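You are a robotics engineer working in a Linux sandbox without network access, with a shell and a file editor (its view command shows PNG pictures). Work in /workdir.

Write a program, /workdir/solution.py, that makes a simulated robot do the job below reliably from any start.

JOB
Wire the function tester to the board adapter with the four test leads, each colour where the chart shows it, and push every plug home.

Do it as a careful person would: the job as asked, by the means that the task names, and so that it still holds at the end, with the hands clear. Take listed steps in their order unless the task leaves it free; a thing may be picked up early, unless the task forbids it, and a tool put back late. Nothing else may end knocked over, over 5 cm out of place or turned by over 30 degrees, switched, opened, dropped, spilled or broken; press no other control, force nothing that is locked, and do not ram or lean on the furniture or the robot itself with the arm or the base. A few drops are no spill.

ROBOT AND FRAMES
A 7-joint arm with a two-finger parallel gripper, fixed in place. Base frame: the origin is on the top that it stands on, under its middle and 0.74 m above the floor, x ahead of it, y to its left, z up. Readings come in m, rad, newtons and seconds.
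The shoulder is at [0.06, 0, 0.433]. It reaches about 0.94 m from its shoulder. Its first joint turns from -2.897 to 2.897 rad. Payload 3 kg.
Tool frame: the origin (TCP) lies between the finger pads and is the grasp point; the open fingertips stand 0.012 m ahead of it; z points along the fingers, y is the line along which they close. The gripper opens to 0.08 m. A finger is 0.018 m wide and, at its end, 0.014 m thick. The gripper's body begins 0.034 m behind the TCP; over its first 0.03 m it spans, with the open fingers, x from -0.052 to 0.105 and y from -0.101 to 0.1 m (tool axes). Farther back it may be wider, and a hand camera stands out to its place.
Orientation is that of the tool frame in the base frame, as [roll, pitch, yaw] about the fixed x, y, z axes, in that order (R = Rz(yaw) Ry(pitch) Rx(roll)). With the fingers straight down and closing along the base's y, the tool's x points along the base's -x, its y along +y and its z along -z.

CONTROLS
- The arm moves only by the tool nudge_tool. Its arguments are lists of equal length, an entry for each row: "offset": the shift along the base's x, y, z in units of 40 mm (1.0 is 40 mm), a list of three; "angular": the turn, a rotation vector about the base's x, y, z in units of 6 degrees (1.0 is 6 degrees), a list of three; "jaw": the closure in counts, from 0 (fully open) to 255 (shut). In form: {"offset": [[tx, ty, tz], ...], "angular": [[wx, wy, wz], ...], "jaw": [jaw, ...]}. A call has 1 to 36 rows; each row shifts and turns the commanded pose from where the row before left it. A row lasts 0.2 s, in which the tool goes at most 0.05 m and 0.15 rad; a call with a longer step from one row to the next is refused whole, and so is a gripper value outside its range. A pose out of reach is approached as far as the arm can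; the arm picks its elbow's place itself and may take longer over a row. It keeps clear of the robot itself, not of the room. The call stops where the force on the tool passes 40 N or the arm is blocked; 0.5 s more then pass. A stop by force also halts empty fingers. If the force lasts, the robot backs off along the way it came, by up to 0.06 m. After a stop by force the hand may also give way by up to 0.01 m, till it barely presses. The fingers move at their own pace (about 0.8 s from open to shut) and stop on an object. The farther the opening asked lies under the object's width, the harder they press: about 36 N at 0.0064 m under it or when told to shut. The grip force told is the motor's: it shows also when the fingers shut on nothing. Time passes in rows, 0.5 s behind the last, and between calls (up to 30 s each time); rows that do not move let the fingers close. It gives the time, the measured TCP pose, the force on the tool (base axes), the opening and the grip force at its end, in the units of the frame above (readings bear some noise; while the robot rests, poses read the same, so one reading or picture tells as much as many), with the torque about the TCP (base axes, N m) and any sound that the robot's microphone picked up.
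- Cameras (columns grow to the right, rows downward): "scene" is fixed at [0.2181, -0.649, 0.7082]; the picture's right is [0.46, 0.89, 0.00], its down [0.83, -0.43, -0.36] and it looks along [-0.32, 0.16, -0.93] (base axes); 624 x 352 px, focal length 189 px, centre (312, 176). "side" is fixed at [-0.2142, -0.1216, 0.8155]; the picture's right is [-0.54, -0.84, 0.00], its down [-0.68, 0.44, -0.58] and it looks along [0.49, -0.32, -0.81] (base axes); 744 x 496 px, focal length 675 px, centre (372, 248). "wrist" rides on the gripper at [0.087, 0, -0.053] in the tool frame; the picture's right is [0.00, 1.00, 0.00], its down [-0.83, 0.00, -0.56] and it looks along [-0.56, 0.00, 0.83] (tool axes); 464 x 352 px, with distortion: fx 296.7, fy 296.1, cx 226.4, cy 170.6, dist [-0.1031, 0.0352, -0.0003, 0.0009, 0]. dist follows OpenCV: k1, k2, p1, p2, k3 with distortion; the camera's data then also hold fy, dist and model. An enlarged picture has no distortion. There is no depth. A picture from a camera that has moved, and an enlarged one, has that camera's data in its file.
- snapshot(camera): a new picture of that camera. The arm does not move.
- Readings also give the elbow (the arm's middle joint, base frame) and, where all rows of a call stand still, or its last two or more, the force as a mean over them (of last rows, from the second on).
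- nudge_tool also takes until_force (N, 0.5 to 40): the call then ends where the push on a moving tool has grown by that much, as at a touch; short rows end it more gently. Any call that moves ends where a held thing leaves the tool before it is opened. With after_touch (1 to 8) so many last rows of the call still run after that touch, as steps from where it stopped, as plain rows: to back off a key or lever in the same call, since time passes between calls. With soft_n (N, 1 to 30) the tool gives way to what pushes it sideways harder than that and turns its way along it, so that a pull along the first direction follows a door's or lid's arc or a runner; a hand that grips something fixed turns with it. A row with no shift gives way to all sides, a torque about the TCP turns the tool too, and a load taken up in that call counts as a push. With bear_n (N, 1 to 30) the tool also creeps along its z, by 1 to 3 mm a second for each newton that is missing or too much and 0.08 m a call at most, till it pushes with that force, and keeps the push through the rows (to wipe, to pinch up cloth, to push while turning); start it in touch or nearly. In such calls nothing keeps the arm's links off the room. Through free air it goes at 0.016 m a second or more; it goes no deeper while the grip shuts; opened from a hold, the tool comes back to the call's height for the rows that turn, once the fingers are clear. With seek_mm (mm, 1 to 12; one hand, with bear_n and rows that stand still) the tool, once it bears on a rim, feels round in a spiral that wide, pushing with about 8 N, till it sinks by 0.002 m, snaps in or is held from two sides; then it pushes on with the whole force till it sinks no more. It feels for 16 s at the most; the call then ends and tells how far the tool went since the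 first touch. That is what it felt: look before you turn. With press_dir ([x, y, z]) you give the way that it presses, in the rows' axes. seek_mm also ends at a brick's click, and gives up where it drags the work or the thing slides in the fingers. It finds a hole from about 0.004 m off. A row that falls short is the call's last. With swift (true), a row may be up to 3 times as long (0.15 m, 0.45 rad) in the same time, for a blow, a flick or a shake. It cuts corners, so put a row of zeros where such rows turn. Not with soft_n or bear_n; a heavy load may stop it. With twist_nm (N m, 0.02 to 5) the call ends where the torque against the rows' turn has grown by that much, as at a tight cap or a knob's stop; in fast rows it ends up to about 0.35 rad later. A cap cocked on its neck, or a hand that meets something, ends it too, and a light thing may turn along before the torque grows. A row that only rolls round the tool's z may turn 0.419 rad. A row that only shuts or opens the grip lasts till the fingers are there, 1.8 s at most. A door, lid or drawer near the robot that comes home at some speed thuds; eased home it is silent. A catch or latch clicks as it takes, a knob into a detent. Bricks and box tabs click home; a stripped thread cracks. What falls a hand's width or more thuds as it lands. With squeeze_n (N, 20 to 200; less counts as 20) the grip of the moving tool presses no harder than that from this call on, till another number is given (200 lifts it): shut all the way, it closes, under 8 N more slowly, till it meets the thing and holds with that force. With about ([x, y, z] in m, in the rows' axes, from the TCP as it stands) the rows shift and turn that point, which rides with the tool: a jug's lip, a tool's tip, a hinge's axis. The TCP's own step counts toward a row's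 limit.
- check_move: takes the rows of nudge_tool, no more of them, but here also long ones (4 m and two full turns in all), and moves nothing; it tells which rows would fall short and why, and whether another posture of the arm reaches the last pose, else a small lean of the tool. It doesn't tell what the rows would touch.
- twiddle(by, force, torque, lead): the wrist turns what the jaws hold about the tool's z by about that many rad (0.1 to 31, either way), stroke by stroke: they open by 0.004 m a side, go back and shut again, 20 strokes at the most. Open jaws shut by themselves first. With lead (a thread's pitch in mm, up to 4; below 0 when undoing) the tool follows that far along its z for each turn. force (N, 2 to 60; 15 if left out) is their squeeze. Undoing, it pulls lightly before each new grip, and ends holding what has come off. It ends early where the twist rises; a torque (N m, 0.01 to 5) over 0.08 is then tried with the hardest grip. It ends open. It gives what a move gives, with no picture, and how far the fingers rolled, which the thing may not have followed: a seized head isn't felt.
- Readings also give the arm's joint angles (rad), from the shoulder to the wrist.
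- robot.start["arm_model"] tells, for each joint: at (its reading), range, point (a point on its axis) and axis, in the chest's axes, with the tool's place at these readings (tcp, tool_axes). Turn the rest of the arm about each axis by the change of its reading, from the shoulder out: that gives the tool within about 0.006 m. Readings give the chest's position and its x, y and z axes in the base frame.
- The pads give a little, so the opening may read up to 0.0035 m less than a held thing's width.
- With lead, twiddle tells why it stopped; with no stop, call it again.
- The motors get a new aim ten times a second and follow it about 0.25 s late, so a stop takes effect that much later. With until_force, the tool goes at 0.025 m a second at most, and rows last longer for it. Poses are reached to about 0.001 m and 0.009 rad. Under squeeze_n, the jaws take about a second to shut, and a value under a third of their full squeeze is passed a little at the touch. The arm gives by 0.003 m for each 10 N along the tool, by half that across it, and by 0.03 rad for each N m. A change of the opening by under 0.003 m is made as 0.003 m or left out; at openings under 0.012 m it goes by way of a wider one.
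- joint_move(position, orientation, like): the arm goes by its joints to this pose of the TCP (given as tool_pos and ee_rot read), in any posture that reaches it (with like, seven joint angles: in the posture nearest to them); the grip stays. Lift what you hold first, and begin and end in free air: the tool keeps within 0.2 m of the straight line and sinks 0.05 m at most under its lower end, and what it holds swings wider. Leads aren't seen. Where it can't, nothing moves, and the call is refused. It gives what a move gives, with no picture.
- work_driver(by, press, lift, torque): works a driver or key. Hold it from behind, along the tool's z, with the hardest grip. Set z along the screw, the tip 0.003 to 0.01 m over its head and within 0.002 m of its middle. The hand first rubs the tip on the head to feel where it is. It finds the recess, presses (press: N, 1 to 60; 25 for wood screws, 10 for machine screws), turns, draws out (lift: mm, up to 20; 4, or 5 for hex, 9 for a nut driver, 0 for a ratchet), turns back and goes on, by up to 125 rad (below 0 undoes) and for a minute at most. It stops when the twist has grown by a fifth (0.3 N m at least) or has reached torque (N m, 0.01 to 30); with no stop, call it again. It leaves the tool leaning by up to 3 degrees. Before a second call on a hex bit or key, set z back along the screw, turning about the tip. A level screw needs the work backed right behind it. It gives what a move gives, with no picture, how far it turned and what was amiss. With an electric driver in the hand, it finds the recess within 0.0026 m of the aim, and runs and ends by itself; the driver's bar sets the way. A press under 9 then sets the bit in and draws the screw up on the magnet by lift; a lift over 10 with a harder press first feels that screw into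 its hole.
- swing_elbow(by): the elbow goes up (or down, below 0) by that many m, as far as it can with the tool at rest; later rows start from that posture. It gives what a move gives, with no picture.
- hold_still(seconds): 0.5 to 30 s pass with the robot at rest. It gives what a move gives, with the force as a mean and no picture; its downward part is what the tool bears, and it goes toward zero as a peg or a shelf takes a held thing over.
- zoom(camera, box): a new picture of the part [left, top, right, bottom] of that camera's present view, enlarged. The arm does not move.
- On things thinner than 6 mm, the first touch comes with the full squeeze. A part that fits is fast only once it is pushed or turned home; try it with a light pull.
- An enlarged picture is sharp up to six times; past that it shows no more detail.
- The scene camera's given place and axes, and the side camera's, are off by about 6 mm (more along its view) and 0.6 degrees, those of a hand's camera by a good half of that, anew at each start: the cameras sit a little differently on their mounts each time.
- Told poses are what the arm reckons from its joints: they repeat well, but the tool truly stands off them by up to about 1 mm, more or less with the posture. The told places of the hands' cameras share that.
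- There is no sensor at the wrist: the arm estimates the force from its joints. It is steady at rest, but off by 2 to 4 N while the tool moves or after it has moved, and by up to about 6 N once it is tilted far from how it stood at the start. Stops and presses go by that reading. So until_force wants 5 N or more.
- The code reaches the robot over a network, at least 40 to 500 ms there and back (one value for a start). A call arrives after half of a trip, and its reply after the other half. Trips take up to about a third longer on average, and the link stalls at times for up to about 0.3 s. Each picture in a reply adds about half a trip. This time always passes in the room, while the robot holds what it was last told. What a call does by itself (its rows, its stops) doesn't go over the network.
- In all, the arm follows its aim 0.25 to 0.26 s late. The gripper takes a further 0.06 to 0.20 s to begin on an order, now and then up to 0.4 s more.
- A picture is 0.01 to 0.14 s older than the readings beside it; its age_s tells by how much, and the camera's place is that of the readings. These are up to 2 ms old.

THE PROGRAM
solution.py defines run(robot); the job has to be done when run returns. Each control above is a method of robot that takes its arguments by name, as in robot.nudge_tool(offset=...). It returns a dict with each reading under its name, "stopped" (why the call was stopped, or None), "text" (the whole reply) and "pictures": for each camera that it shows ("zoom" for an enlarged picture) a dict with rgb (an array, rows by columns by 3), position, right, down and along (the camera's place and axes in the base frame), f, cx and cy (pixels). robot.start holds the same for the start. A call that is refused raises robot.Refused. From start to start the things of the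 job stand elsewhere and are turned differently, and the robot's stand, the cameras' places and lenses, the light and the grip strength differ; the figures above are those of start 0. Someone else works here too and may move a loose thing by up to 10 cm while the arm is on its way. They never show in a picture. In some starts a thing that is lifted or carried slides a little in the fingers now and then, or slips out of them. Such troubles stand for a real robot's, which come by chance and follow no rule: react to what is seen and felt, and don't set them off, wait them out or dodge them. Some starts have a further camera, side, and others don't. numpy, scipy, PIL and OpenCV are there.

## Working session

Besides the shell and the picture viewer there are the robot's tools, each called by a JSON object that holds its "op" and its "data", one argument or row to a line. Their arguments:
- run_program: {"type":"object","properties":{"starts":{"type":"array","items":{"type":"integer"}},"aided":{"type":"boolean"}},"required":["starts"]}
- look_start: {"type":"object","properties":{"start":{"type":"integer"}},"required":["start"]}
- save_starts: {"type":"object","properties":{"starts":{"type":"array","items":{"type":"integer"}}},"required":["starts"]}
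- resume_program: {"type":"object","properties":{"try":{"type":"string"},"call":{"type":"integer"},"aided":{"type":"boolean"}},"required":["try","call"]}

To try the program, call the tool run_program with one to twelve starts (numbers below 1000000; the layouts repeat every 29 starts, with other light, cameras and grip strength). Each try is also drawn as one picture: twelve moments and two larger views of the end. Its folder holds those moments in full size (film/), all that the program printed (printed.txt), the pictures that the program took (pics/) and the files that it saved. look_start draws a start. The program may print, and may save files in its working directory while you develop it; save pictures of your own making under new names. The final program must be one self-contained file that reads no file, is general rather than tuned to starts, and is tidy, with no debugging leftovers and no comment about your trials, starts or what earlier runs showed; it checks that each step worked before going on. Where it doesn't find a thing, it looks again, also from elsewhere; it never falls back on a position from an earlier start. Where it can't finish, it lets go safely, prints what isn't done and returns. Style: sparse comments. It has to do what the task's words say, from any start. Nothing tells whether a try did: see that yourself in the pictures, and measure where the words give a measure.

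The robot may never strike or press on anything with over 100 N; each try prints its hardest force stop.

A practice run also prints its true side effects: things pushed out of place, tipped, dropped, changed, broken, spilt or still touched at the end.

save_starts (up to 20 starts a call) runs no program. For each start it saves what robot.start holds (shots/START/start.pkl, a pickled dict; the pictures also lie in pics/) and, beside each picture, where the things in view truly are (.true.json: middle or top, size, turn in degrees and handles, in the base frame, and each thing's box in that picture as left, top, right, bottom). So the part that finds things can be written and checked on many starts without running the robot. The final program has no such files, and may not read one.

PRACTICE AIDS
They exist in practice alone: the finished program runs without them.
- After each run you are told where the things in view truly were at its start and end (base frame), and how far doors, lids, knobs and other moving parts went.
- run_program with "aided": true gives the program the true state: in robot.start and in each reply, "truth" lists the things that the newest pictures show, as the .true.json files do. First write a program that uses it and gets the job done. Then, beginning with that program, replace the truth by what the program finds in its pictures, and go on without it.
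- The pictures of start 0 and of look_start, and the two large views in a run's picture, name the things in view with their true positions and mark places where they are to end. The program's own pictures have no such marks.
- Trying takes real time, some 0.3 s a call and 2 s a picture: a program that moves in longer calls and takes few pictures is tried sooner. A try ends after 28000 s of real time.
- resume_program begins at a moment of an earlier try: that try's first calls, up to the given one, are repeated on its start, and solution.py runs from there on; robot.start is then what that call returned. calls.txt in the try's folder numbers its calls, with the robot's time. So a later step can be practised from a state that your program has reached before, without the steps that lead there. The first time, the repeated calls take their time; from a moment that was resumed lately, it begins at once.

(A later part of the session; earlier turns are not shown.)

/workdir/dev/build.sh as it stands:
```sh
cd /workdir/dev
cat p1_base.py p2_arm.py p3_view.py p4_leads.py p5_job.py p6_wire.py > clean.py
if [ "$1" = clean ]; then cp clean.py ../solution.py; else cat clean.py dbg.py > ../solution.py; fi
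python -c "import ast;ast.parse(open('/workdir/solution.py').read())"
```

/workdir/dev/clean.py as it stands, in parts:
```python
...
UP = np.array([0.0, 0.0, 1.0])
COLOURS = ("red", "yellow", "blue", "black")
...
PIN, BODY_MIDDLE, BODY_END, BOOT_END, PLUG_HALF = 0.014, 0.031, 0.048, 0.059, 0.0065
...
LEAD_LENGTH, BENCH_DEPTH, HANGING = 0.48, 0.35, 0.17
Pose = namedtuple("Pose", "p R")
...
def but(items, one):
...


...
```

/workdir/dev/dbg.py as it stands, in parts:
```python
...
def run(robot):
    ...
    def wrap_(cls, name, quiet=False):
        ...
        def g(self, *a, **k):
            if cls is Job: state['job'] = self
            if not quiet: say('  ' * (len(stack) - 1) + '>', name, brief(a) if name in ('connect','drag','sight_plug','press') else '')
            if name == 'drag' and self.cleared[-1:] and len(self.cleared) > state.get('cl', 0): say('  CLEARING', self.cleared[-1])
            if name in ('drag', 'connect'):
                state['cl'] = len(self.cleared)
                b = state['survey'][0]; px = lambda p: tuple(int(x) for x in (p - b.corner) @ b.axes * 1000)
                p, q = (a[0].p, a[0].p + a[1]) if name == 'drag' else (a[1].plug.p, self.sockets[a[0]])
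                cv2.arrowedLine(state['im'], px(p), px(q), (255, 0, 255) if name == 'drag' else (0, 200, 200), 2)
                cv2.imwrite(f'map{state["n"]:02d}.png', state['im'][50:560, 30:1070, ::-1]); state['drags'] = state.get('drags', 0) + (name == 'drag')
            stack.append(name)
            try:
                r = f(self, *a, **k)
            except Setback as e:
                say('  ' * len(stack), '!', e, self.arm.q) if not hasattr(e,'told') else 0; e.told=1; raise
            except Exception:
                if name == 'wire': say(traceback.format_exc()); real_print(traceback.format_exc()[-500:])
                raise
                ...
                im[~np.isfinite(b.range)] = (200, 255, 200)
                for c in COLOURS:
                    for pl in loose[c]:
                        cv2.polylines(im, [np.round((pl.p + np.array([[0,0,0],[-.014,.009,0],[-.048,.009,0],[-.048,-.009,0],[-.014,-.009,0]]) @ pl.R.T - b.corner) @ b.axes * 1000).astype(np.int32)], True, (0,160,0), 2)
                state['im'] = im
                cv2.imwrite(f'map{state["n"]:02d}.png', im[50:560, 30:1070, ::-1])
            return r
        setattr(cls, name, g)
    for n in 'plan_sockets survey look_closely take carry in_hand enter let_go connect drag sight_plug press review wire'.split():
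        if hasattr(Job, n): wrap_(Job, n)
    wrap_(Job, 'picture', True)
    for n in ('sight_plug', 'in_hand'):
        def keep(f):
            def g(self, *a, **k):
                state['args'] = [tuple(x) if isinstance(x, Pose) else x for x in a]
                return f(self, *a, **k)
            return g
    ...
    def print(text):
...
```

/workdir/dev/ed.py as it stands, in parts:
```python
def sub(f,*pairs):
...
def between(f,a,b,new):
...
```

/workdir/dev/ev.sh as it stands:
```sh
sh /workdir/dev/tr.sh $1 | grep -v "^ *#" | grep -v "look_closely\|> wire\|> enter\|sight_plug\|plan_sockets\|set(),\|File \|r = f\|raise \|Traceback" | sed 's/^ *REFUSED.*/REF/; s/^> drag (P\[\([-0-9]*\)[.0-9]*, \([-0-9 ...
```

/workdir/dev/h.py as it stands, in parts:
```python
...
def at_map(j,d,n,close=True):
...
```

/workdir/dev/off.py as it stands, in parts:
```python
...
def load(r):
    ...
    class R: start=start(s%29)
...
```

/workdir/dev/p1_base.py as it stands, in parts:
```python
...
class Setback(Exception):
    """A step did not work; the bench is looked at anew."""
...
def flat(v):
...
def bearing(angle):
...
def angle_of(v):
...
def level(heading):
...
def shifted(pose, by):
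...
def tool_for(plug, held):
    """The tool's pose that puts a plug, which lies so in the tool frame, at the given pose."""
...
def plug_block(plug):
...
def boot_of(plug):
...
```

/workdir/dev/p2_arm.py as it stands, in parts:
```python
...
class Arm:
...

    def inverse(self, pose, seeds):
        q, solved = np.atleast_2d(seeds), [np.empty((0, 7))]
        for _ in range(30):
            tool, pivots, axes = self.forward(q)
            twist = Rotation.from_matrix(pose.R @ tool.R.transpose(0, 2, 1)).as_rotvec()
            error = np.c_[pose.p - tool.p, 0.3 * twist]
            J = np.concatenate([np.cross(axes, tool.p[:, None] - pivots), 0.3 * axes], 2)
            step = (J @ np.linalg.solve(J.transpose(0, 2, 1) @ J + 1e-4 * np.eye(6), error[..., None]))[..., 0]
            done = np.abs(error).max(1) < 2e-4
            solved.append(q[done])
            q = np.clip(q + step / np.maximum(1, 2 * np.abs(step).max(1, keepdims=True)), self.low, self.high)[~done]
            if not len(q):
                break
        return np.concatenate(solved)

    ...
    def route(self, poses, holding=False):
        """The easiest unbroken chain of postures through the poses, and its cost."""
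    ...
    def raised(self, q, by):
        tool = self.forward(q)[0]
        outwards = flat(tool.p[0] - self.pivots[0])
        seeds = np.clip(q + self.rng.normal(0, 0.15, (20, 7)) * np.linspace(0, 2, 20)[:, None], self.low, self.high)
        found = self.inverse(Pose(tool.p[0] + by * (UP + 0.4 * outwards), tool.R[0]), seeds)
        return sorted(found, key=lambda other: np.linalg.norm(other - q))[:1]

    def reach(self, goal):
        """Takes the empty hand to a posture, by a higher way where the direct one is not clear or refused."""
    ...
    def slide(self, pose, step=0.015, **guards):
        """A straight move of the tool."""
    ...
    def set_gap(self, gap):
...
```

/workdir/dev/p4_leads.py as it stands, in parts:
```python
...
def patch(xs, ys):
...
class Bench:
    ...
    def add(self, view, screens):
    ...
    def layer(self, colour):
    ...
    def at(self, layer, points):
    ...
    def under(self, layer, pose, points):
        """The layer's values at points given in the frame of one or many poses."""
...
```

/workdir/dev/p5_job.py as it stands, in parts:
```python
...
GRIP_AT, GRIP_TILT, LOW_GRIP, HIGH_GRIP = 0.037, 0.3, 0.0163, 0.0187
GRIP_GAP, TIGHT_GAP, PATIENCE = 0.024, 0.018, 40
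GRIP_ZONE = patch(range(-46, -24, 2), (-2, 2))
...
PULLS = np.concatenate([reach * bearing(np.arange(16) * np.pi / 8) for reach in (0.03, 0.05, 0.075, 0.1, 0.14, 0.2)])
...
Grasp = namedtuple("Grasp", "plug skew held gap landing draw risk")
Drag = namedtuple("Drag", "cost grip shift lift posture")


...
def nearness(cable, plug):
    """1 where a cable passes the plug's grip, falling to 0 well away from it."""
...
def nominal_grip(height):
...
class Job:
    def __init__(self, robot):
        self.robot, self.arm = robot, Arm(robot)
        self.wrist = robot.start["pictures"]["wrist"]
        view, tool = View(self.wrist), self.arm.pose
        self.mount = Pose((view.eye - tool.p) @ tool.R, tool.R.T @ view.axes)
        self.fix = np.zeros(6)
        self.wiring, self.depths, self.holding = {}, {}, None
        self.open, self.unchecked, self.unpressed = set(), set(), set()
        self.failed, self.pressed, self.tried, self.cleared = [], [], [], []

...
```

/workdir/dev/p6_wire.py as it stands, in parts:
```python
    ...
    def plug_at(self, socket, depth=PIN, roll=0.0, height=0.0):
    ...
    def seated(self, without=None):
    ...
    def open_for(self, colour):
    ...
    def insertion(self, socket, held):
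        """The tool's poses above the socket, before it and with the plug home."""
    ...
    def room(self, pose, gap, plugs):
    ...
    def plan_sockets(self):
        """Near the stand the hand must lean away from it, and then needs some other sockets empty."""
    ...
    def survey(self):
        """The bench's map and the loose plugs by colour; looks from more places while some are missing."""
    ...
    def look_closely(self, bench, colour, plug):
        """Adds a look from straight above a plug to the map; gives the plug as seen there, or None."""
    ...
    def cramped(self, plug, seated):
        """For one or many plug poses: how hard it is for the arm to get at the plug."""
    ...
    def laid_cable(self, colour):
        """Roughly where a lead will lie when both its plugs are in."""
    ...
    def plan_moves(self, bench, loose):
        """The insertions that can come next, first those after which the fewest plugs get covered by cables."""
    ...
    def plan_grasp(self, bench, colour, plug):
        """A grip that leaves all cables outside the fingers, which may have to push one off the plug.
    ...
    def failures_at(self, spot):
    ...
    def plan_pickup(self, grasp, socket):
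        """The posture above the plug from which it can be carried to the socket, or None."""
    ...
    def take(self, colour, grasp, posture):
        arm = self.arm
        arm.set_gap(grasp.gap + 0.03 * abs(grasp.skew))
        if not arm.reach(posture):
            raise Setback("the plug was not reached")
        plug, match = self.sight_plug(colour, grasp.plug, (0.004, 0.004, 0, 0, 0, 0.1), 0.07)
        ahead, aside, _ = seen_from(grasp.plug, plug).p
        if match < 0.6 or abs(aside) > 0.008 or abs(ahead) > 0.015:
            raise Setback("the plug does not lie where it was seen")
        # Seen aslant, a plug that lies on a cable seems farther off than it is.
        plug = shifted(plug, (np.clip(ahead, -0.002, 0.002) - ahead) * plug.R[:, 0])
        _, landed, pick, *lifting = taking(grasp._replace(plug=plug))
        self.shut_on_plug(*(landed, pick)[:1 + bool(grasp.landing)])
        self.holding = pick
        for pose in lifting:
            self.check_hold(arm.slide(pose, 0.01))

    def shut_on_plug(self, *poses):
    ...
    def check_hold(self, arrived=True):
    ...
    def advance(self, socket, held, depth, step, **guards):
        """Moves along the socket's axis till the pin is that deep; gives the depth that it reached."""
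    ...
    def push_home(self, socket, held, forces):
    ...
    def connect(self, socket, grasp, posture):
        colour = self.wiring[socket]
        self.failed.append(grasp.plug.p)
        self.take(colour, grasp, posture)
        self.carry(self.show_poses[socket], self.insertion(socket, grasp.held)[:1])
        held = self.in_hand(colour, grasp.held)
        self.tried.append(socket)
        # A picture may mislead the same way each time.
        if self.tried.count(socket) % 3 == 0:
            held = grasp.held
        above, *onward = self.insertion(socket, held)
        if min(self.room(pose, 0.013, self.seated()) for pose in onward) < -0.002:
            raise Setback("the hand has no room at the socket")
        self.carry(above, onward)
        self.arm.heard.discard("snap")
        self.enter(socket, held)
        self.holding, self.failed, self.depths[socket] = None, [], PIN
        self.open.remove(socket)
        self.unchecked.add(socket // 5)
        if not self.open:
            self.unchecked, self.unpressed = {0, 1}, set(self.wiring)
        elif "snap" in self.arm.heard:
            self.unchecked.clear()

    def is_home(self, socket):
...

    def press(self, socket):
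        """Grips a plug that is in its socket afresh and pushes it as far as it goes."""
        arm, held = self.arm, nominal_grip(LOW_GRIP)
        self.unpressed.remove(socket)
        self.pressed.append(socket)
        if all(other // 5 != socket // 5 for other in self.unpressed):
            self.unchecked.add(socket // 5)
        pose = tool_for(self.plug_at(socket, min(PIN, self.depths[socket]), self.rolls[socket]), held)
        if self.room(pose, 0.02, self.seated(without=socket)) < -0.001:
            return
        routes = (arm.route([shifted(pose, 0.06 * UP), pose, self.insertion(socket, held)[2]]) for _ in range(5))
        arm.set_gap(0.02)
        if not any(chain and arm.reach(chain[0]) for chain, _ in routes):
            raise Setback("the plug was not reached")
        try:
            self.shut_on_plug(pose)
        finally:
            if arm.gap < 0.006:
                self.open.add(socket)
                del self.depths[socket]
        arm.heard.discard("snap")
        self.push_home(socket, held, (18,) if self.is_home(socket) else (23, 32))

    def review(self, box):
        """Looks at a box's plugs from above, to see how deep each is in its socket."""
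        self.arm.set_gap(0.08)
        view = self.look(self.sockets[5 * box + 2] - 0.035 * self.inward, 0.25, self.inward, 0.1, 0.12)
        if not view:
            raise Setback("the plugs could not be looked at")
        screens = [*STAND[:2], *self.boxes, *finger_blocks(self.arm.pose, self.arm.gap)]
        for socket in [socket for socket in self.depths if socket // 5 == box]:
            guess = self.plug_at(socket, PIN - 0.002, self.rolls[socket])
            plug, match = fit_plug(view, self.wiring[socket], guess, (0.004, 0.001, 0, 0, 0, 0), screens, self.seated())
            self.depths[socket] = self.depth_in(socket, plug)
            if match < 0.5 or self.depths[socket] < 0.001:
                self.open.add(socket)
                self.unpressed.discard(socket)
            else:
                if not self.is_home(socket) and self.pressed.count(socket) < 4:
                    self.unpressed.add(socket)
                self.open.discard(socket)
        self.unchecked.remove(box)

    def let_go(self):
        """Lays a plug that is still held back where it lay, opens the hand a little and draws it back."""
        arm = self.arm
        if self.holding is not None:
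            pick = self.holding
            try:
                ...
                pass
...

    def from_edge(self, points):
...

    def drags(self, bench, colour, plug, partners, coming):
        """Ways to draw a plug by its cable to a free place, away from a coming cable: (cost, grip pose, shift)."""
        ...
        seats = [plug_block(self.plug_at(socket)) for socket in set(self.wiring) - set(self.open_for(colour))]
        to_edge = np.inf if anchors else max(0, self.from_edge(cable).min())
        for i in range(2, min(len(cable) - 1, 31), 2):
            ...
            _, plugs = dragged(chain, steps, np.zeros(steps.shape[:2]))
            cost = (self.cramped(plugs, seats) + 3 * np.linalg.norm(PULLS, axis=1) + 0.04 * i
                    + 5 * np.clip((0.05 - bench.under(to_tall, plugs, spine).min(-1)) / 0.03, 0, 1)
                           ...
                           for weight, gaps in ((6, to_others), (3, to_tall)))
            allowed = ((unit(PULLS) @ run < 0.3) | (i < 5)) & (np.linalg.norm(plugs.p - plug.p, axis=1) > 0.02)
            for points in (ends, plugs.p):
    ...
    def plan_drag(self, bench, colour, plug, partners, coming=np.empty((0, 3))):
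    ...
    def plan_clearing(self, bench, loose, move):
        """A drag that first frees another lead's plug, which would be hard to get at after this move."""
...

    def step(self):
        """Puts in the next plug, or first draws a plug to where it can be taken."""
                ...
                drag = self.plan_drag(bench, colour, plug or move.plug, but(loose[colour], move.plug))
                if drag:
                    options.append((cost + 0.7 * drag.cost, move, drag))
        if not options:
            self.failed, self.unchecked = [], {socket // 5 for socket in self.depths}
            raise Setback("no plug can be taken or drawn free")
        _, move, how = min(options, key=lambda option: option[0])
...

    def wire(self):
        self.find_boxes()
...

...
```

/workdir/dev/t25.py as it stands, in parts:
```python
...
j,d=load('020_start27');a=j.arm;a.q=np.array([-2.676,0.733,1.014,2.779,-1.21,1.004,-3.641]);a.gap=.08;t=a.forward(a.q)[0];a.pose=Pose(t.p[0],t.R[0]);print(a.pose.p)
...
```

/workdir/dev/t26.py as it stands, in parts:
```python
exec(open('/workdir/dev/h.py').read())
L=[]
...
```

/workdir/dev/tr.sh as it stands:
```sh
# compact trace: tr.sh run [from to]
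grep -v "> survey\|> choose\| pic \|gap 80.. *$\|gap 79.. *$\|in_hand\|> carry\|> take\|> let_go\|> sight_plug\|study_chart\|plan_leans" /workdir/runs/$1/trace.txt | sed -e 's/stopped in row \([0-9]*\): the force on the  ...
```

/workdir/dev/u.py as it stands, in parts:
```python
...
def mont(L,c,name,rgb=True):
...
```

View /workdir/v/m21.png

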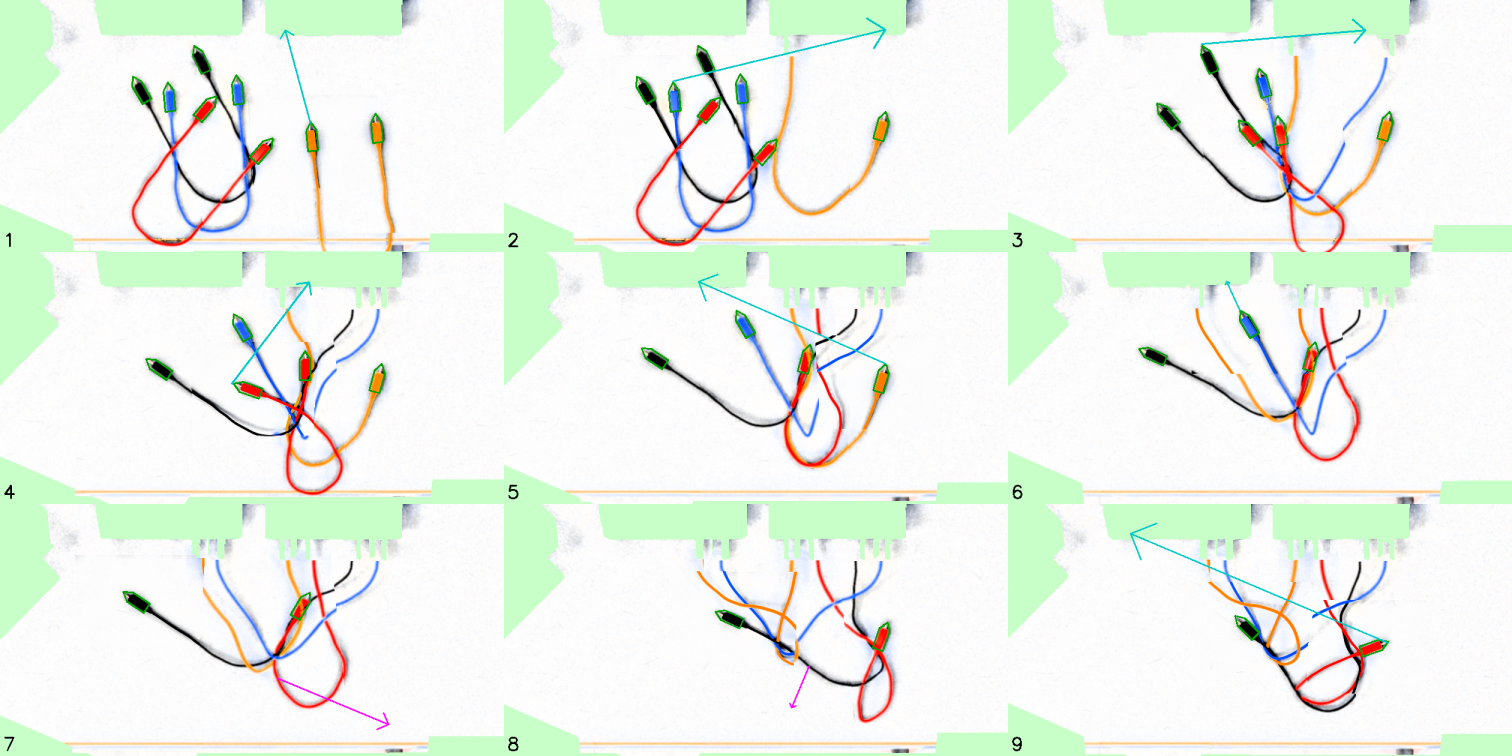

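View /workdir/v/m.png

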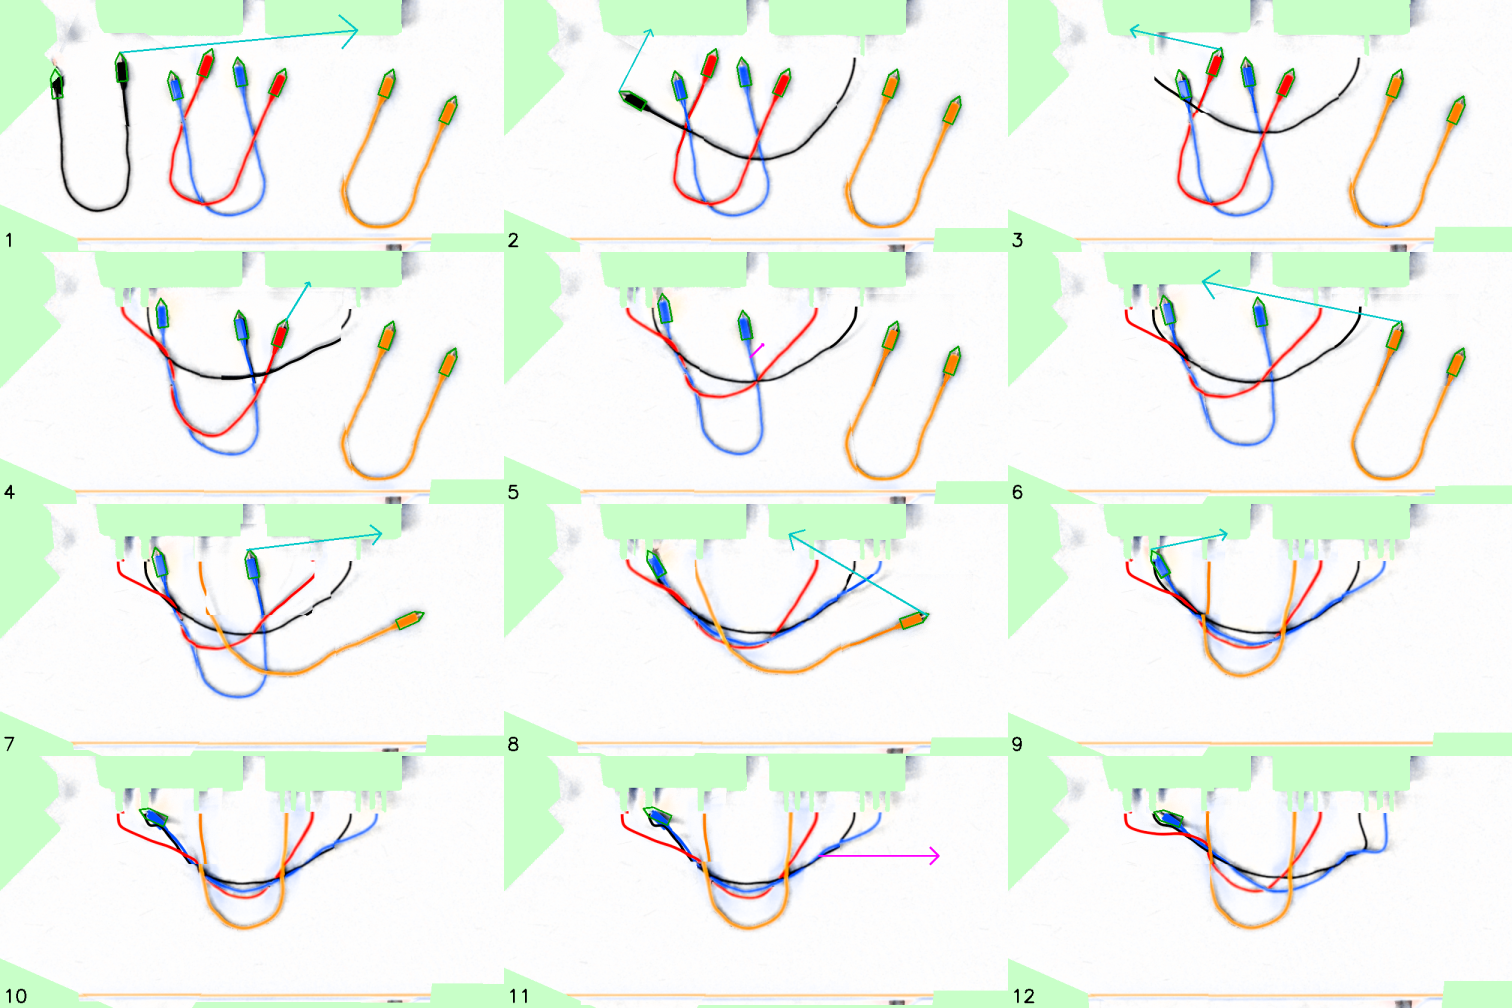

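```bash
cd /workdir/dev; cat off.py; cat > t27.py <<'E'
exec(open('/workdir/dev/t25.py').read())
print(a.low,a.high)
print(a.pose.R, j.inward)
for d in ([0,0,.03],[0,0,.06],[0,-.03,.03],[.03,0,.03],[.03,-.03,.06],[-.03,0,.03]):
    q=a.inverse(shifted(a.pose,np.array(d)),np.clip(a.q+a.rng.normal(0,.3,(200,7)),a.low,a.high))
    print(d,len(q),len(q) and q[np.linalg.norm(q-a.q,axis=1).argmin()])
E
python t27.py; sh tr.sh 020_start27 | tail -32 | cut -c1-170
```

```text
import sys,pickle,time,json;sys.path.insert(0,'/workdir/dev')
from u import mont,start
for f in('p1_base','p2_arm','p3_view','p4_leads'): exec(open(f'/workdir/dev/{f}.py').read())
exec(open('/workdir/dev/p5_job.py').read()+open('/workdir/dev/p6_wire.py').read())
np.set_printoptions(precision=3,suppress=True,linewidth=200)
def load(r):
    d=pickle.load(open(f'/workdir/runs/{r}/log.pkl','rb'));s=int(r.split('start')[1])
    class R: start=start(s%29)
    j=Job(R);j.fix=d['fix'];j.place_boxes([d['sockets'][2],d['sockets'][7]],d['inward'])
    j.sockets,j.entries,j.wiring=d['sockets'],d['entries'],d['wiring'];j.open=set(j.wiring)
    return j,d
[ 0.096 -0.215  0.101]
0.03 [] []
0.06 [] []
0.13 [] []
0.22 [] []
[array([-1.829, -0.297,  0.419,  2.634,  0.785,  0.876,  1.174])] 0.8179049581853098 ([[0.044, 0.006, 0.236], [0.077, 0.077, 0.12], [0.018, -0.005, 0.26]], np.float64(0.095))
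[-2.862 -1.728 -2.862  0.105 -2.862 -0.576 -3.648] [2.862 1.728 2.862 3.037 2.862 3.124 2.077]
[[ 0.962  0.007 -0.272]
 [ 0.124 -0.902  0.414]
 [-0.242 -0.432 -0.869]] [-1.     0.001  0.   ]
[0, 0, 0.03] 0 0
[0, 0, 0.06] 0 0
[0, -0.03, 0.03] 0 0
[0.03, 0, 0.03] 82 [-2.713  0.713  1.183  2.799 -1.079  1.047 -3.632]
[0.03, -0.03, 0.06] 13 [-2.846  0.853  1.346  2.734 -1.068  1.254 -3.648]
[-0.03, 0, 0.03] 0 0
 ! the plugs could not be looked at [-2.676 0.733 1.014 2.779 -1.21 1.004 -3.641]
> review 
 ! the plugs could not be looked at [-2.676 0.733 1.014 2.779 -1.21 1.004 -3.641]
> review 
 ! the plugs could not be looked at [-2.676 0.733 1.014 2.779 -1.21 1.004 -3.641]
> review 
 ! the plugs could not be looked at [-2.676 0.733 1.014 2.779 -1.21 1.004 -3.641]
> review 
 ! the plugs could not be looked at [-2.676 0.733 1.014 2.779 -1.21 1.004 -3.641]
> review 
 ! the plugs could not be looked at [-2.676 0.733 1.014 2.779 -1.21 1.004 -3.641]
> review 
 ! the plugs could not be looked at [-2.676 0.733 1.014 2.779 -1.21 1.004 -3.641]
> review 
 ! the plugs could not be looked at [-2.676 0.733 1.014 2.779 -1.21 1.004 -3.641]
> review 
 ! the plugs could not be looked at [-2.676 0.733 1.014 2.779 -1.21 1.004 -3.641]
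> review 
 ! the plugs could not be looked at [-2.676 0.733 1.014 2.779 -1.21 1.004 -3.641]
> review 
 ! the plugs could not be looked at [-2.676 0.733 1.014 2.779 -1.21 1.004 -3.641]
> review 
 ! the plugs could not be looked at [-2.676 0.733 1.014 2.779 -1.21 1.004 -3.641]
> review 
 ! the plugs could not be looked at [-2.676 0.733 1.014 2.779 -1.21 1.004 -3.641]
Traceback (most recent call last):
 File "solution.py", line 1446, in g
 r = f(self, *a, **k)
 File "solution.py", line 1378, in wire
 raise GiveUp("no more headway was made")
<run_path>.GiveUp: no more headway was made
```

```bash
cd /workdir/dev; cat ed.py; python - <<'E'
from ed import *
sub('p2_arm.py','def inverse(self, pose, seeds):','def inverse(self, pose, seeds, metres_per_radian=0.3, tolerance=2e-4):',
 'error = np.c_[pose.p - tool.p, 0.3 * twist]','error = np.c_[pose.p - tool.p, metres_per_radian * twist]',
 'pivots), 0.3 * axes], 2)','pivots), metres_per_radian * axes], 2)',
 'np.abs(error).max(1) < 2e-4','np.abs(error).max(1) < tolerance',
 '''        seeds = np.clip(q + self.rng.normal(0, 0.15, (20, 7)) * np.linspace(0, 2, 20)[:, None], self.low, self.high)
        found = self.inverse(Pose(tool.p[0] + by * (UP + 0.4 * outwards), tool.R[0]), seeds)
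        return sorted(found, key=lambda other: np.linalg.norm(other - q))[:1]
''','''        return list(self.inverse(Pose(tool.p[0] + by * (UP + 0.4 * outwards), tool.R[0]), q, 0.02, 0.01))
''')
E
python t25.py; grep -n "raised" -A8 bak/p2_arm.py | head -30
```

```text
def sub(f,*pairs):
    s=open('/workdir/dev/'+f).read()
    for a,b in zip(pairs[::2],pairs[1::2]):
        assert s.count(a)==1,(f,s.count(a),a)
        s=s.replace(a,b)
    open('/workdir/dev/'+f,'w').write(s)
def between(f,a,b,new):
    s=open('/workdir/dev/'+f).read()
    i=s.index(a);j=s.index(b,i) if b else len(s)
    open('/workdir/dev/'+f,'w').write(s[:i]+new+s[j:])
[ 0.096 -0.215  0.101]
0.03 [array([-2.752,  0.651,  1.161,  2.805, -1.104,  1.028, -3.648])] ([[0.044, 0.044, 0.062], [0.077, 0.068, 0.068], [0.018, 0.018, 0.032]], np.float64(0.001))
0.06 [array([-2.862,  0.595,  1.351,  2.801, -0.97 ,  1.072, -3.648])] ([[0.044, 0.044, 0.092], [0.077, 0.069, 0.069], [0.018, 0.018, 0.058]], np.float64(0.004))
0.13 [] []
0.22 [] []
[array([-1.79 , -0.293,  0.38 ,  2.636,  0.773,  0.868,  1.182])] 0.8216421847358687 ([[0.044, 0.005, 0.236], [0.077, 0.077, 0.12], [0.018, -0.006, 0.26]], np.float64(0.097))
145:    def raised(self, q, by):
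146-        tool = self.forward(q)[0]
147-        outwards = flat(tool.p[0] - self.pivots[0])
148-        return list(self.inverse(Pose(tool.p[0] + by * (UP + 0.4 * outwards), tool.R[0]), q))
149-
150-    def reach(self, goal):
151-        """Takes the empty hand to a posture, by a higher way where the direct one is not clear or refused."""
152-        for attempt in range(3):
153-            ways = [[]]
--
155:                first, second = self.raised(self.q, by), self.raised(goal, by)
156-                ways += [second, first, first + second]
157-                if first and second:
158:                    ways += [first + [via] + second for via in self.raised((first[0] + second[0]) / 2, by)]
159-            chains = ([self.q, *way, goal] for way in ways)
160-            chain = next((c for c in chains if all(map(self.clear_between, c, c[1:]))), None)
161-            if chain is None:
162-                return False
163-            steps = [a + t * (b - a) for a, b in zip(chain, chain[1:]) for t in np.linspace(0, 1, 2 + 2 * attempt)[1:]]
164-            if all(self.to_posture(q) for q in steps):
165-                return True
166-        return False
```

```bash
cd /workdir/dev; for r in ../runs/019_* ../runs/020_*; do b=$(basename $r); sh ev.sh $b 220 | sed 's/depths.*//' | grep -E ",(2\.5|3|5\.5) |!" | grep -v "could not be looked" | sed "s/^/$b/" | cut -c1-150 | head -6; done
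```

```text
019_start12 9 con9 156,-216 0 h20.3 0.024,0,-0.03,0 ! no way was found for the plug 
019_start17 14 con5 336,-304 0 h20.3 0.024,0,0.04,0 ! the pin did not find the socket 
019_start23 3 con9 105,-466 0 ! the pin did not find the socket 
019_start23 12 con6 261,-404 0 h22.6 0.018,0,0,5.5 
019_start23 14 con6 133,-364 0 h22.6 0.018,0,0.04,2.5 ! the pin did not find the socket 
019_start5 13 con1 145,-255 0 h22.6 0.018,0,0,2.5 
020_start22 9 con4 238,-211 0 h22.6 0.018,0,0,5.5 ! the hand was stopped on its way 
020_start22 11 drag 375,-478 by 0.141,-0.141 0 ! the cable was not drawn all the way 
020_start25 6 con4 412,-387 0 h22.6 0.018,0,0,2.5 ! the fingers did not close on the plug alone 
020_start25 10 drag 300,-410 by -0.046,0.019 0 ! the cable was not drawn all the way 
020_start25 11 con4 434,-453 0 h22.6 0.018,0,0,5.5 ! the fingers did not close on the plug alone 
020_start25 12 con4 451,-457 0 h22.6 0.018,0,0,5.5 ! the fingers did not close on the plug alone 
020_start25 13 con4 458,-456 0 h22.6 0.018,0,0,5.5 
```

```bash
cd /workdir/dev; python - <<'E'
from ed import *
sub('p5_job.py','''Drag = namedtuple("Drag", "cost grip shift lift posture")
''','''Drag = namedtuple("Drag", "cost grip shift lift posture")
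''',
'''        self.open, self.unchecked, self.unpressed = set(), set(), set()
''','''        self.open, self.unchecked, self.unpressed, self.parked = set(), set(), set(), set()
''')
between('p6_wire.py','    def press(self, socket):','    def review(self, box):','''    def grip_in(self, socket):
        """The tool's pose on a plug that is in its socket, or None where the hand has no room."""
        pose = tool_for(self.plug_at(socket, min(PIN, self.depths[socket]), self.rolls[socket]), nominal_grip(LOW_GRIP))
        return pose if self.room(pose, 0.02, self.seated(without=socket)) > -0.001 else None

    def regrip(self, socket):
        arm, pose = self.arm, self.grip_in(socket)
        home = self.insertion(socket, nominal_grip(LOW_GRIP))[2]
        routes = (arm.route([shifted(pose, 0.06 * UP), pose, home]) for _ in range(5))
        arm.set_gap(0.02)
        if not any(chain and arm.reach(chain[0]) for chain, _ in routes):
            raise Setback("the plug was not reached")
        try:
            self.shut_on_plug(pose)
        finally:
            if arm.gap < 0.006:
                self.open.add(socket)
                del self.depths[socket]

    def press(self, socket):
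        """Pushes a plug that is in its socket as far as it goes."""
        self.unpressed.remove(socket)
        self.pressed.append(socket)
        if all(other // 5 != socket // 5 for other in self.unpressed):
            self.unchecked.add(socket // 5)
        if self.grip_in(socket):
            self.regrip(socket)
            self.arm.heard.discard("snap")
            self.push_home(socket, nominal_grip(LOW_GRIP), (18,) if self.is_home(socket) else (23, 32))

    def unplug(self, socket, spot):
        """Draws a plug out of its socket again, to be laid down at the spot."""
        held = nominal_grip(LOW_GRIP)
        self.failed.append(self.sockets[socket])
        self.regrip(socket)
        self.unchecked.add(socket // 5)
        if self.advance(socket, held, -0.012, 0.002) > -0.005:
            raise Setback("the plug did not come out")
        self.holding = tool_for(spot, held)
        self.open.add(socket)
        self.parked.add(socket)
        del self.depths[socket]

''')
between('p6_wire.py','    def drags(self, bench','        to_edge = ','''    def resting_cost(self, bench, colour, plugs, clearances):
        """For many poses of a plug: how hard it would be to take it from there, now or later."""
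        to_others, to_tall = (bench.under(gaps, plugs, patch((-46, -37, -28), (0,))).min(-1) for gaps in clearances)
        later = [self.laid_cable(other) for other in COLOURS if other != colour and self.open_for(other)]
        seats = [plug_block(self.plug_at(socket)) for socket in set(self.wiring) - set(self.open_for(colour))]
        return (self.cramped(plugs, seats) + 5 * np.clip((0.05 - to_tall) / 0.03, 0, 1)
                + 2 * np.clip(1 - to_others / 0.04, 0, 1) + 0.7 * nearness(np.reshape(later, (-1, 3)), plugs)
                + 0.5 * (1 - plugs.R[..., 0] @ self.inward)
                + 60 * np.maximum(0, 0.07 - self.from_edge(plugs.p - BODY_MIDDLE * plugs.R[..., 0])))

    def drags(self, bench, colour, plug, partners, coming):
        """Ways to draw a plug by its cable to a free place, away from a coming cable: (cost, grip pose, shift)."""
        cable, own, others = bench.cable(colour, plug), bench.layer(colour), bench.others(colour)
        clearances, anchors = bench.clearances(colour, np.r_[[plug.p], cable[:20]]), self.anchors(colour)
''')
between('p6_wire.py','            cost = (self.cramped(plugs, seats) + 3','            allowed = (','''            cost = (self.resting_cost(bench, colour, plugs, clearances) + 5 * nearness(coming, plugs) + 0.04 * i
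                    + 3 * np.linalg.norm(PULLS, axis=1) + 15 * np.maximum(0, -PULLS @ self.inward - to_edge))
            sweeping = sum(weight * np.clip(2 - bench.at(gaps, cable[i] + steps).min(0) / 0.01, 0, 1)
                           for weight, gaps in zip((6, 3), clearances))
''')
between('p6_wire.py','    def step(self):','    def wire(self):','''    def plan_unplugging(self, bench, colour, stuck):
        """The socket whose lead is most in the way of a loose plug, and a free place for its own plug; or None."""
        def remoteness(socket):
            shown = (bench.layer(self.wiring[socket]) > 0.8) & (self.wiring[socket] != colour)
            return np.linalg.norm(self.sockets[socket] - middle) - 0.2 * nearness(bench.points[shown], stuck)

        middle = plug_block(stuck).centre
        sockets = [socket for socket in set(self.wiring) - self.open if self.needs_empty[socket] <= self.parked
                   and self.grip_in(socket) and self.failures_at(self.sockets[socket]) < 2]
        if not sockets or len(self.parked) > 3:
            return None
        socket = min(sockets, key=remoteness)
        its = self.wiring[socket]
        tether, = (boot_of(self.plug_at(other)) for other in self.wiring if other != socket and self.wiring[other] == its)
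        boots = bench.points[250:480:15, 150:950:15].reshape(-1, 1, 3)
        headings = bearing(angle_of(boots - tether) + np.linspace(-1.2, 1.2, 5))
        plugs = Pose(boots + BOOT_END * headings, level(headings))
        cables = np.linspace(tether, boots, 12)
        cost = (self.resting_cost(bench, its, plugs, bench.clearances(its, tether[None]))
                + 30 * np.abs(np.linalg.norm(boots - tether, axis=2) - 0.65 * LEAD_LENGTH)
                + 40 * np.maximum(0, 0.15 - np.linalg.norm((cables - middle)[..., :2], axis=-1).min(0))
                + 1 - np.sum(headings * flat(boots - tether), -1))
        for index in zip(*np.unravel_index(cost.argsort(axis=None)[:40], cost.shape)):
            spot = Pose(plugs.p[index], plugs.R[index])
            pick = tool_for(spot, nominal_grip(LOW_GRIP))
            if self.arm.route([shifted(pick, 0.07 * UP), pick])[1] < 3:
                return socket, spot
        return None

    def step(self):
        """Puts in the next plug, or first draws a plug free, or takes out one whose lead pens it in."""
        bench, loose = self.survey()
        tried, options, waiting = set(), [], self.parked if self.open - self.parked else ()
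        for cost, move in self.plan_moves(bench, loose):
            if id(move.plug) in tried or move.socket in waiting or any(option[0] <= cost for option in options):
                continue
            tried.add(id(move.plug))
            colour = self.wiring[move.socket]
            plug = self.look_closely(bench, colour, move.plug)
            grasp = plug and self.plan_grasp(bench, colour, plug)
            posture = grasp and self.plan_pickup(grasp, move.socket)
            if posture is not None:
                options.append((cost + grasp.risk, partial(self.connect, move.socket, grasp, posture), move))
            if posture is None or grasp.risk:
                drag = self.plan_drag(bench, colour, plug or move.plug, but(loose[colour], move.plug))
                if drag:
                    options.append((cost + 0.7 * drag.cost, partial(self.drag, *drag[1:]), None))
                unplugging = self.plan_unplugging(bench, colour, plug or move.plug)
                if unplugging:
                    options.append((cost + UNPLUGGING_COST, partial(self.unplug, *unplugging), None))
        if not options:
            self.failed, self.parked, self.unchecked = [], set(), {socket // 5 for socket in self.depths}
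            raise Setback("no plug can be taken or drawn free")
        _, action, move = min(options, key=lambda option: option[0])
        drag = move and self.plan_clearing(bench, loose, move)
        self.drag(*drag[1:]) if drag else action()

''')
sub('p6_wire.py','''        self.open.remove(socket)
        self.unchecked.add(socket // 5)
''','''        self.open.remove(socket)
        self.parked.discard(socket)
        self.unchecked.add(socket // 5)
''','''            self.check_hold(arm.slide(pose, 0.01))
''','''            self.check_hold(arm.slide(pose, 0.005, until_force=12))
''','''        self.drag(*drag[1:]) if drag else action()
''','''        if drag:
            self.drag(*drag[1:])
        else:
            action()
''','"""Lays a plug that is still held back where it lay, opens','"""Lays down a plug that is still held, opens')
sub('p5_job.py','GRIP_GAP, TIGHT_GAP, PATIENCE = 0.024, 0.018, 40','GRIP_GAP, TIGHT_GAP = 0.024, 0.018\nPATIENCE, UNPLUGGING_COST = 50, 5.2')
sub('dbg.py',"if name in ('connect','drag','sight_plug','press')","if name in ('connect','drag','sight_plug','press','unplug')",
 "if name in ('drag', 'connect'):","if name in ('drag', 'connect', 'unplug'):",
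 "if name == 'drag' else (a[1].plug.p, self.sockets[a[0]])","if name == 'drag' else (self.sockets[a[0]], a[1].p) if name == 'unplug' else (a[1].plug.p, self.sockets[a[0]])",
 "(255, 0, 255) if name == 'drag' else (0, 200, 200)","(255, 0, 255) if name != 'connect' else (0, 200, 200)",
 "state['drags'] = state.get('drags', 0) + (name == 'drag')","state['drags'] = state.get('drags', 0) + (name == 'drag') + 100 * (name == 'unplug')",
 "press review wire'","press review wire unplug'")
E
cat > t28.py <<'E'
exec(open('/workdir/dev/h.py').read())
L=[]
for spec in sys.argv[1:]:
    r,n=spec.split(':');n=int(n);j,d=load(r);j.plan_sockets();b,loose=at_map(j,d,n)
    im=cv2.imread(f'/workdir/runs/{r}/map{n:02d}.png');px=lambda p:tuple(int(x) for x in (p-b.corner)@b.axes*1000-[30,50])
    c,p=next((c,p) for c in COLOURS for p in loose[c])
    for k in range(3):
        t=time.time();U=j.plan_unplugging(b,c,p);print(spec,c,U and U[0],round(time.time()-t,1))
        if not U: break
        s,spot=U;cv2.line(im,px(j.sockets[s]),px(boot_of(spot)),(200,200,0),1);cv2.arrowedLine(im,px(boot_of(spot)),px(spot.p),(255,0,255),3);cv2.putText(im,f'{k}:{s}',px(spot.p),0,.8,(0,0,0),2)
        j.open.add(s);j.parked.add(s)
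    L.append(cv2.resize(im[50:470,100:940],None,fx=.8,fy=.8,interpolation=cv2.INTER_AREA))
mont(L,2,'/workdir/v/m.png',rgb=False)
E
python t28.py 020_start22:9 020_start21:10 018_start12:12 018_start14:12 020_start25:11 019_start23:12
```

```text
020_start22:9 blue 1 0.5
020_start22:9 blue 0 0.5
020_start22:9 blue 3 0.5
020_start21:10 black 4 0.5
020_start21:10 black 3 0.5
020_start21:10 black 5 0.5
018_start12:12 black 0 0.5
018_start12:12 black 6 0.5
018_start12:12 black 4 0.5
018_start14:12 red 8 0.5
018_start14:12 red 5 0.5
018_start14:12 red 4 0.5
020_start25:11 blue 6 0.5
020_start25:11 blue 8 0.5
020_start25:11 blue 1 0.5
019_start23:12 red 5 0.5
019_start23:12 red 4 0.5
019_start23:12 red 3 0.5
```

View /workdir/v/m.png

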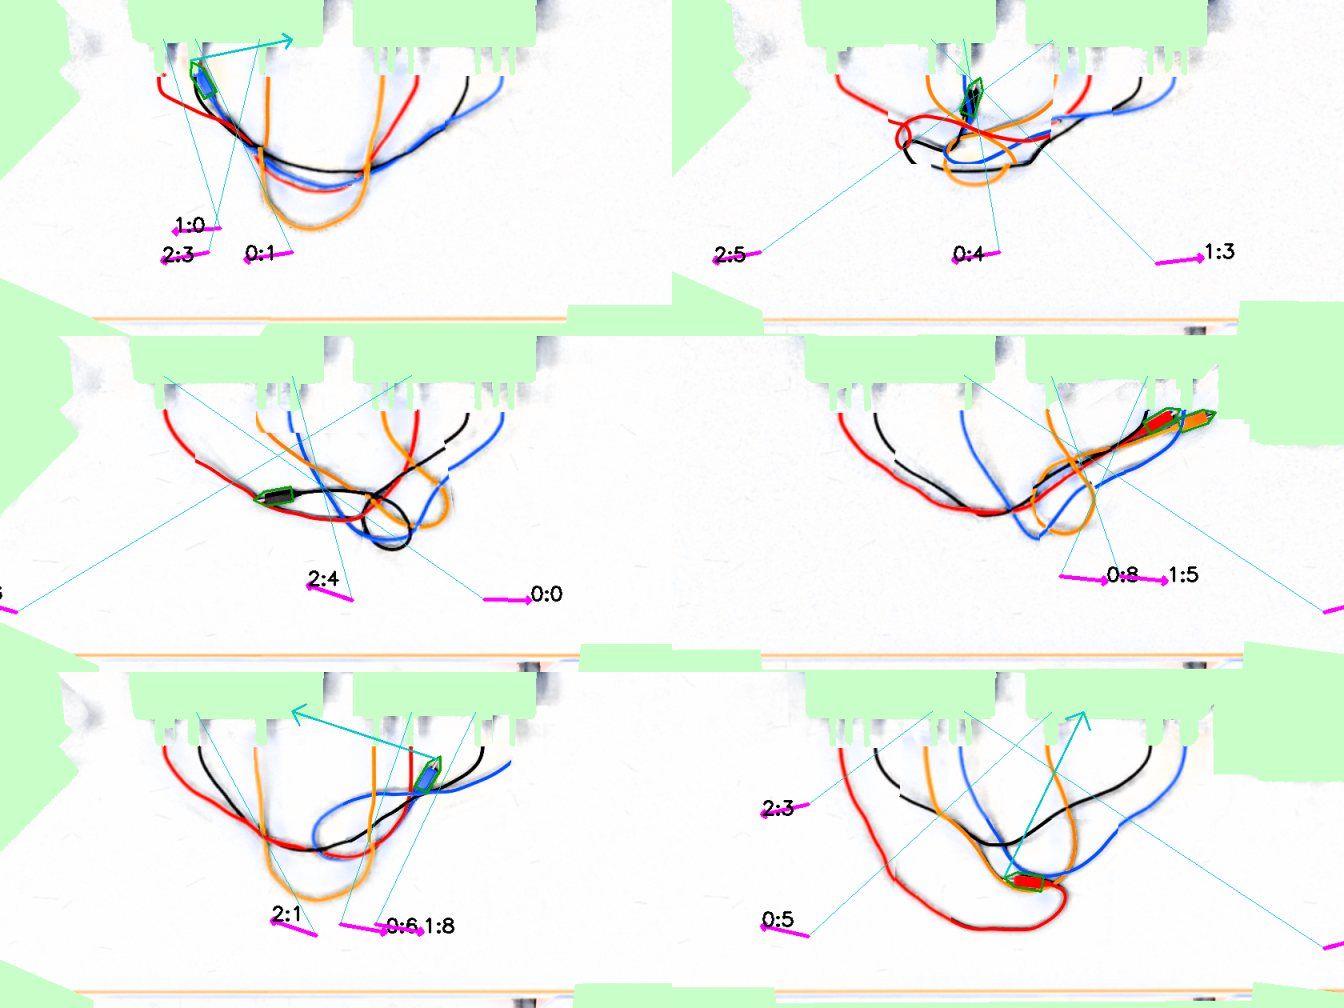

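```bash
cd /workdir/dev; python - <<'E'
from ed import *
sub('p6_wire.py',"                + 1 - np.sum(headings * flat(boots - tether), -1))","                + 5 * np.linalg.norm(boots - self.sockets[socket], axis=2) - np.sum(headings * flat(boots - tether), -1))")
E
sed -i 's/s\/> review\/\/;/s\/^> unplug (\\([0-9]\\),P.\\([-0-9]*\\)[.0-9]*, \\([-0-9]*\\).*\/UNPLUG\\1 \\2,\\3\/; s\/> review\/\/;/' ev.sh; cat ev.sh | cut -c400-; sh build.sh
```

```text
^,]*, \([^]]*\)\],\([^)]*\)).*/con\1 \2,\3 \4 h\5 \6/; s/ \[[-0-9. ]*\]$//; s/^> unplug (\([0-9]\),P.\([-0-9]*\)[.0-9]*, \([-0-9]*\).*/UNPLUG\1 \2,\3/; s/> review//; s/> press /pr/; s/ h20.3 0.024,0,0,0$//' | cut -c1-90 | paste -sd' ' | sed 's/ MAP/\n/g; s/  */ /g; s/\( REF\)\{2,\}/ REF+/g' | cut -c1-${2:-330}
```

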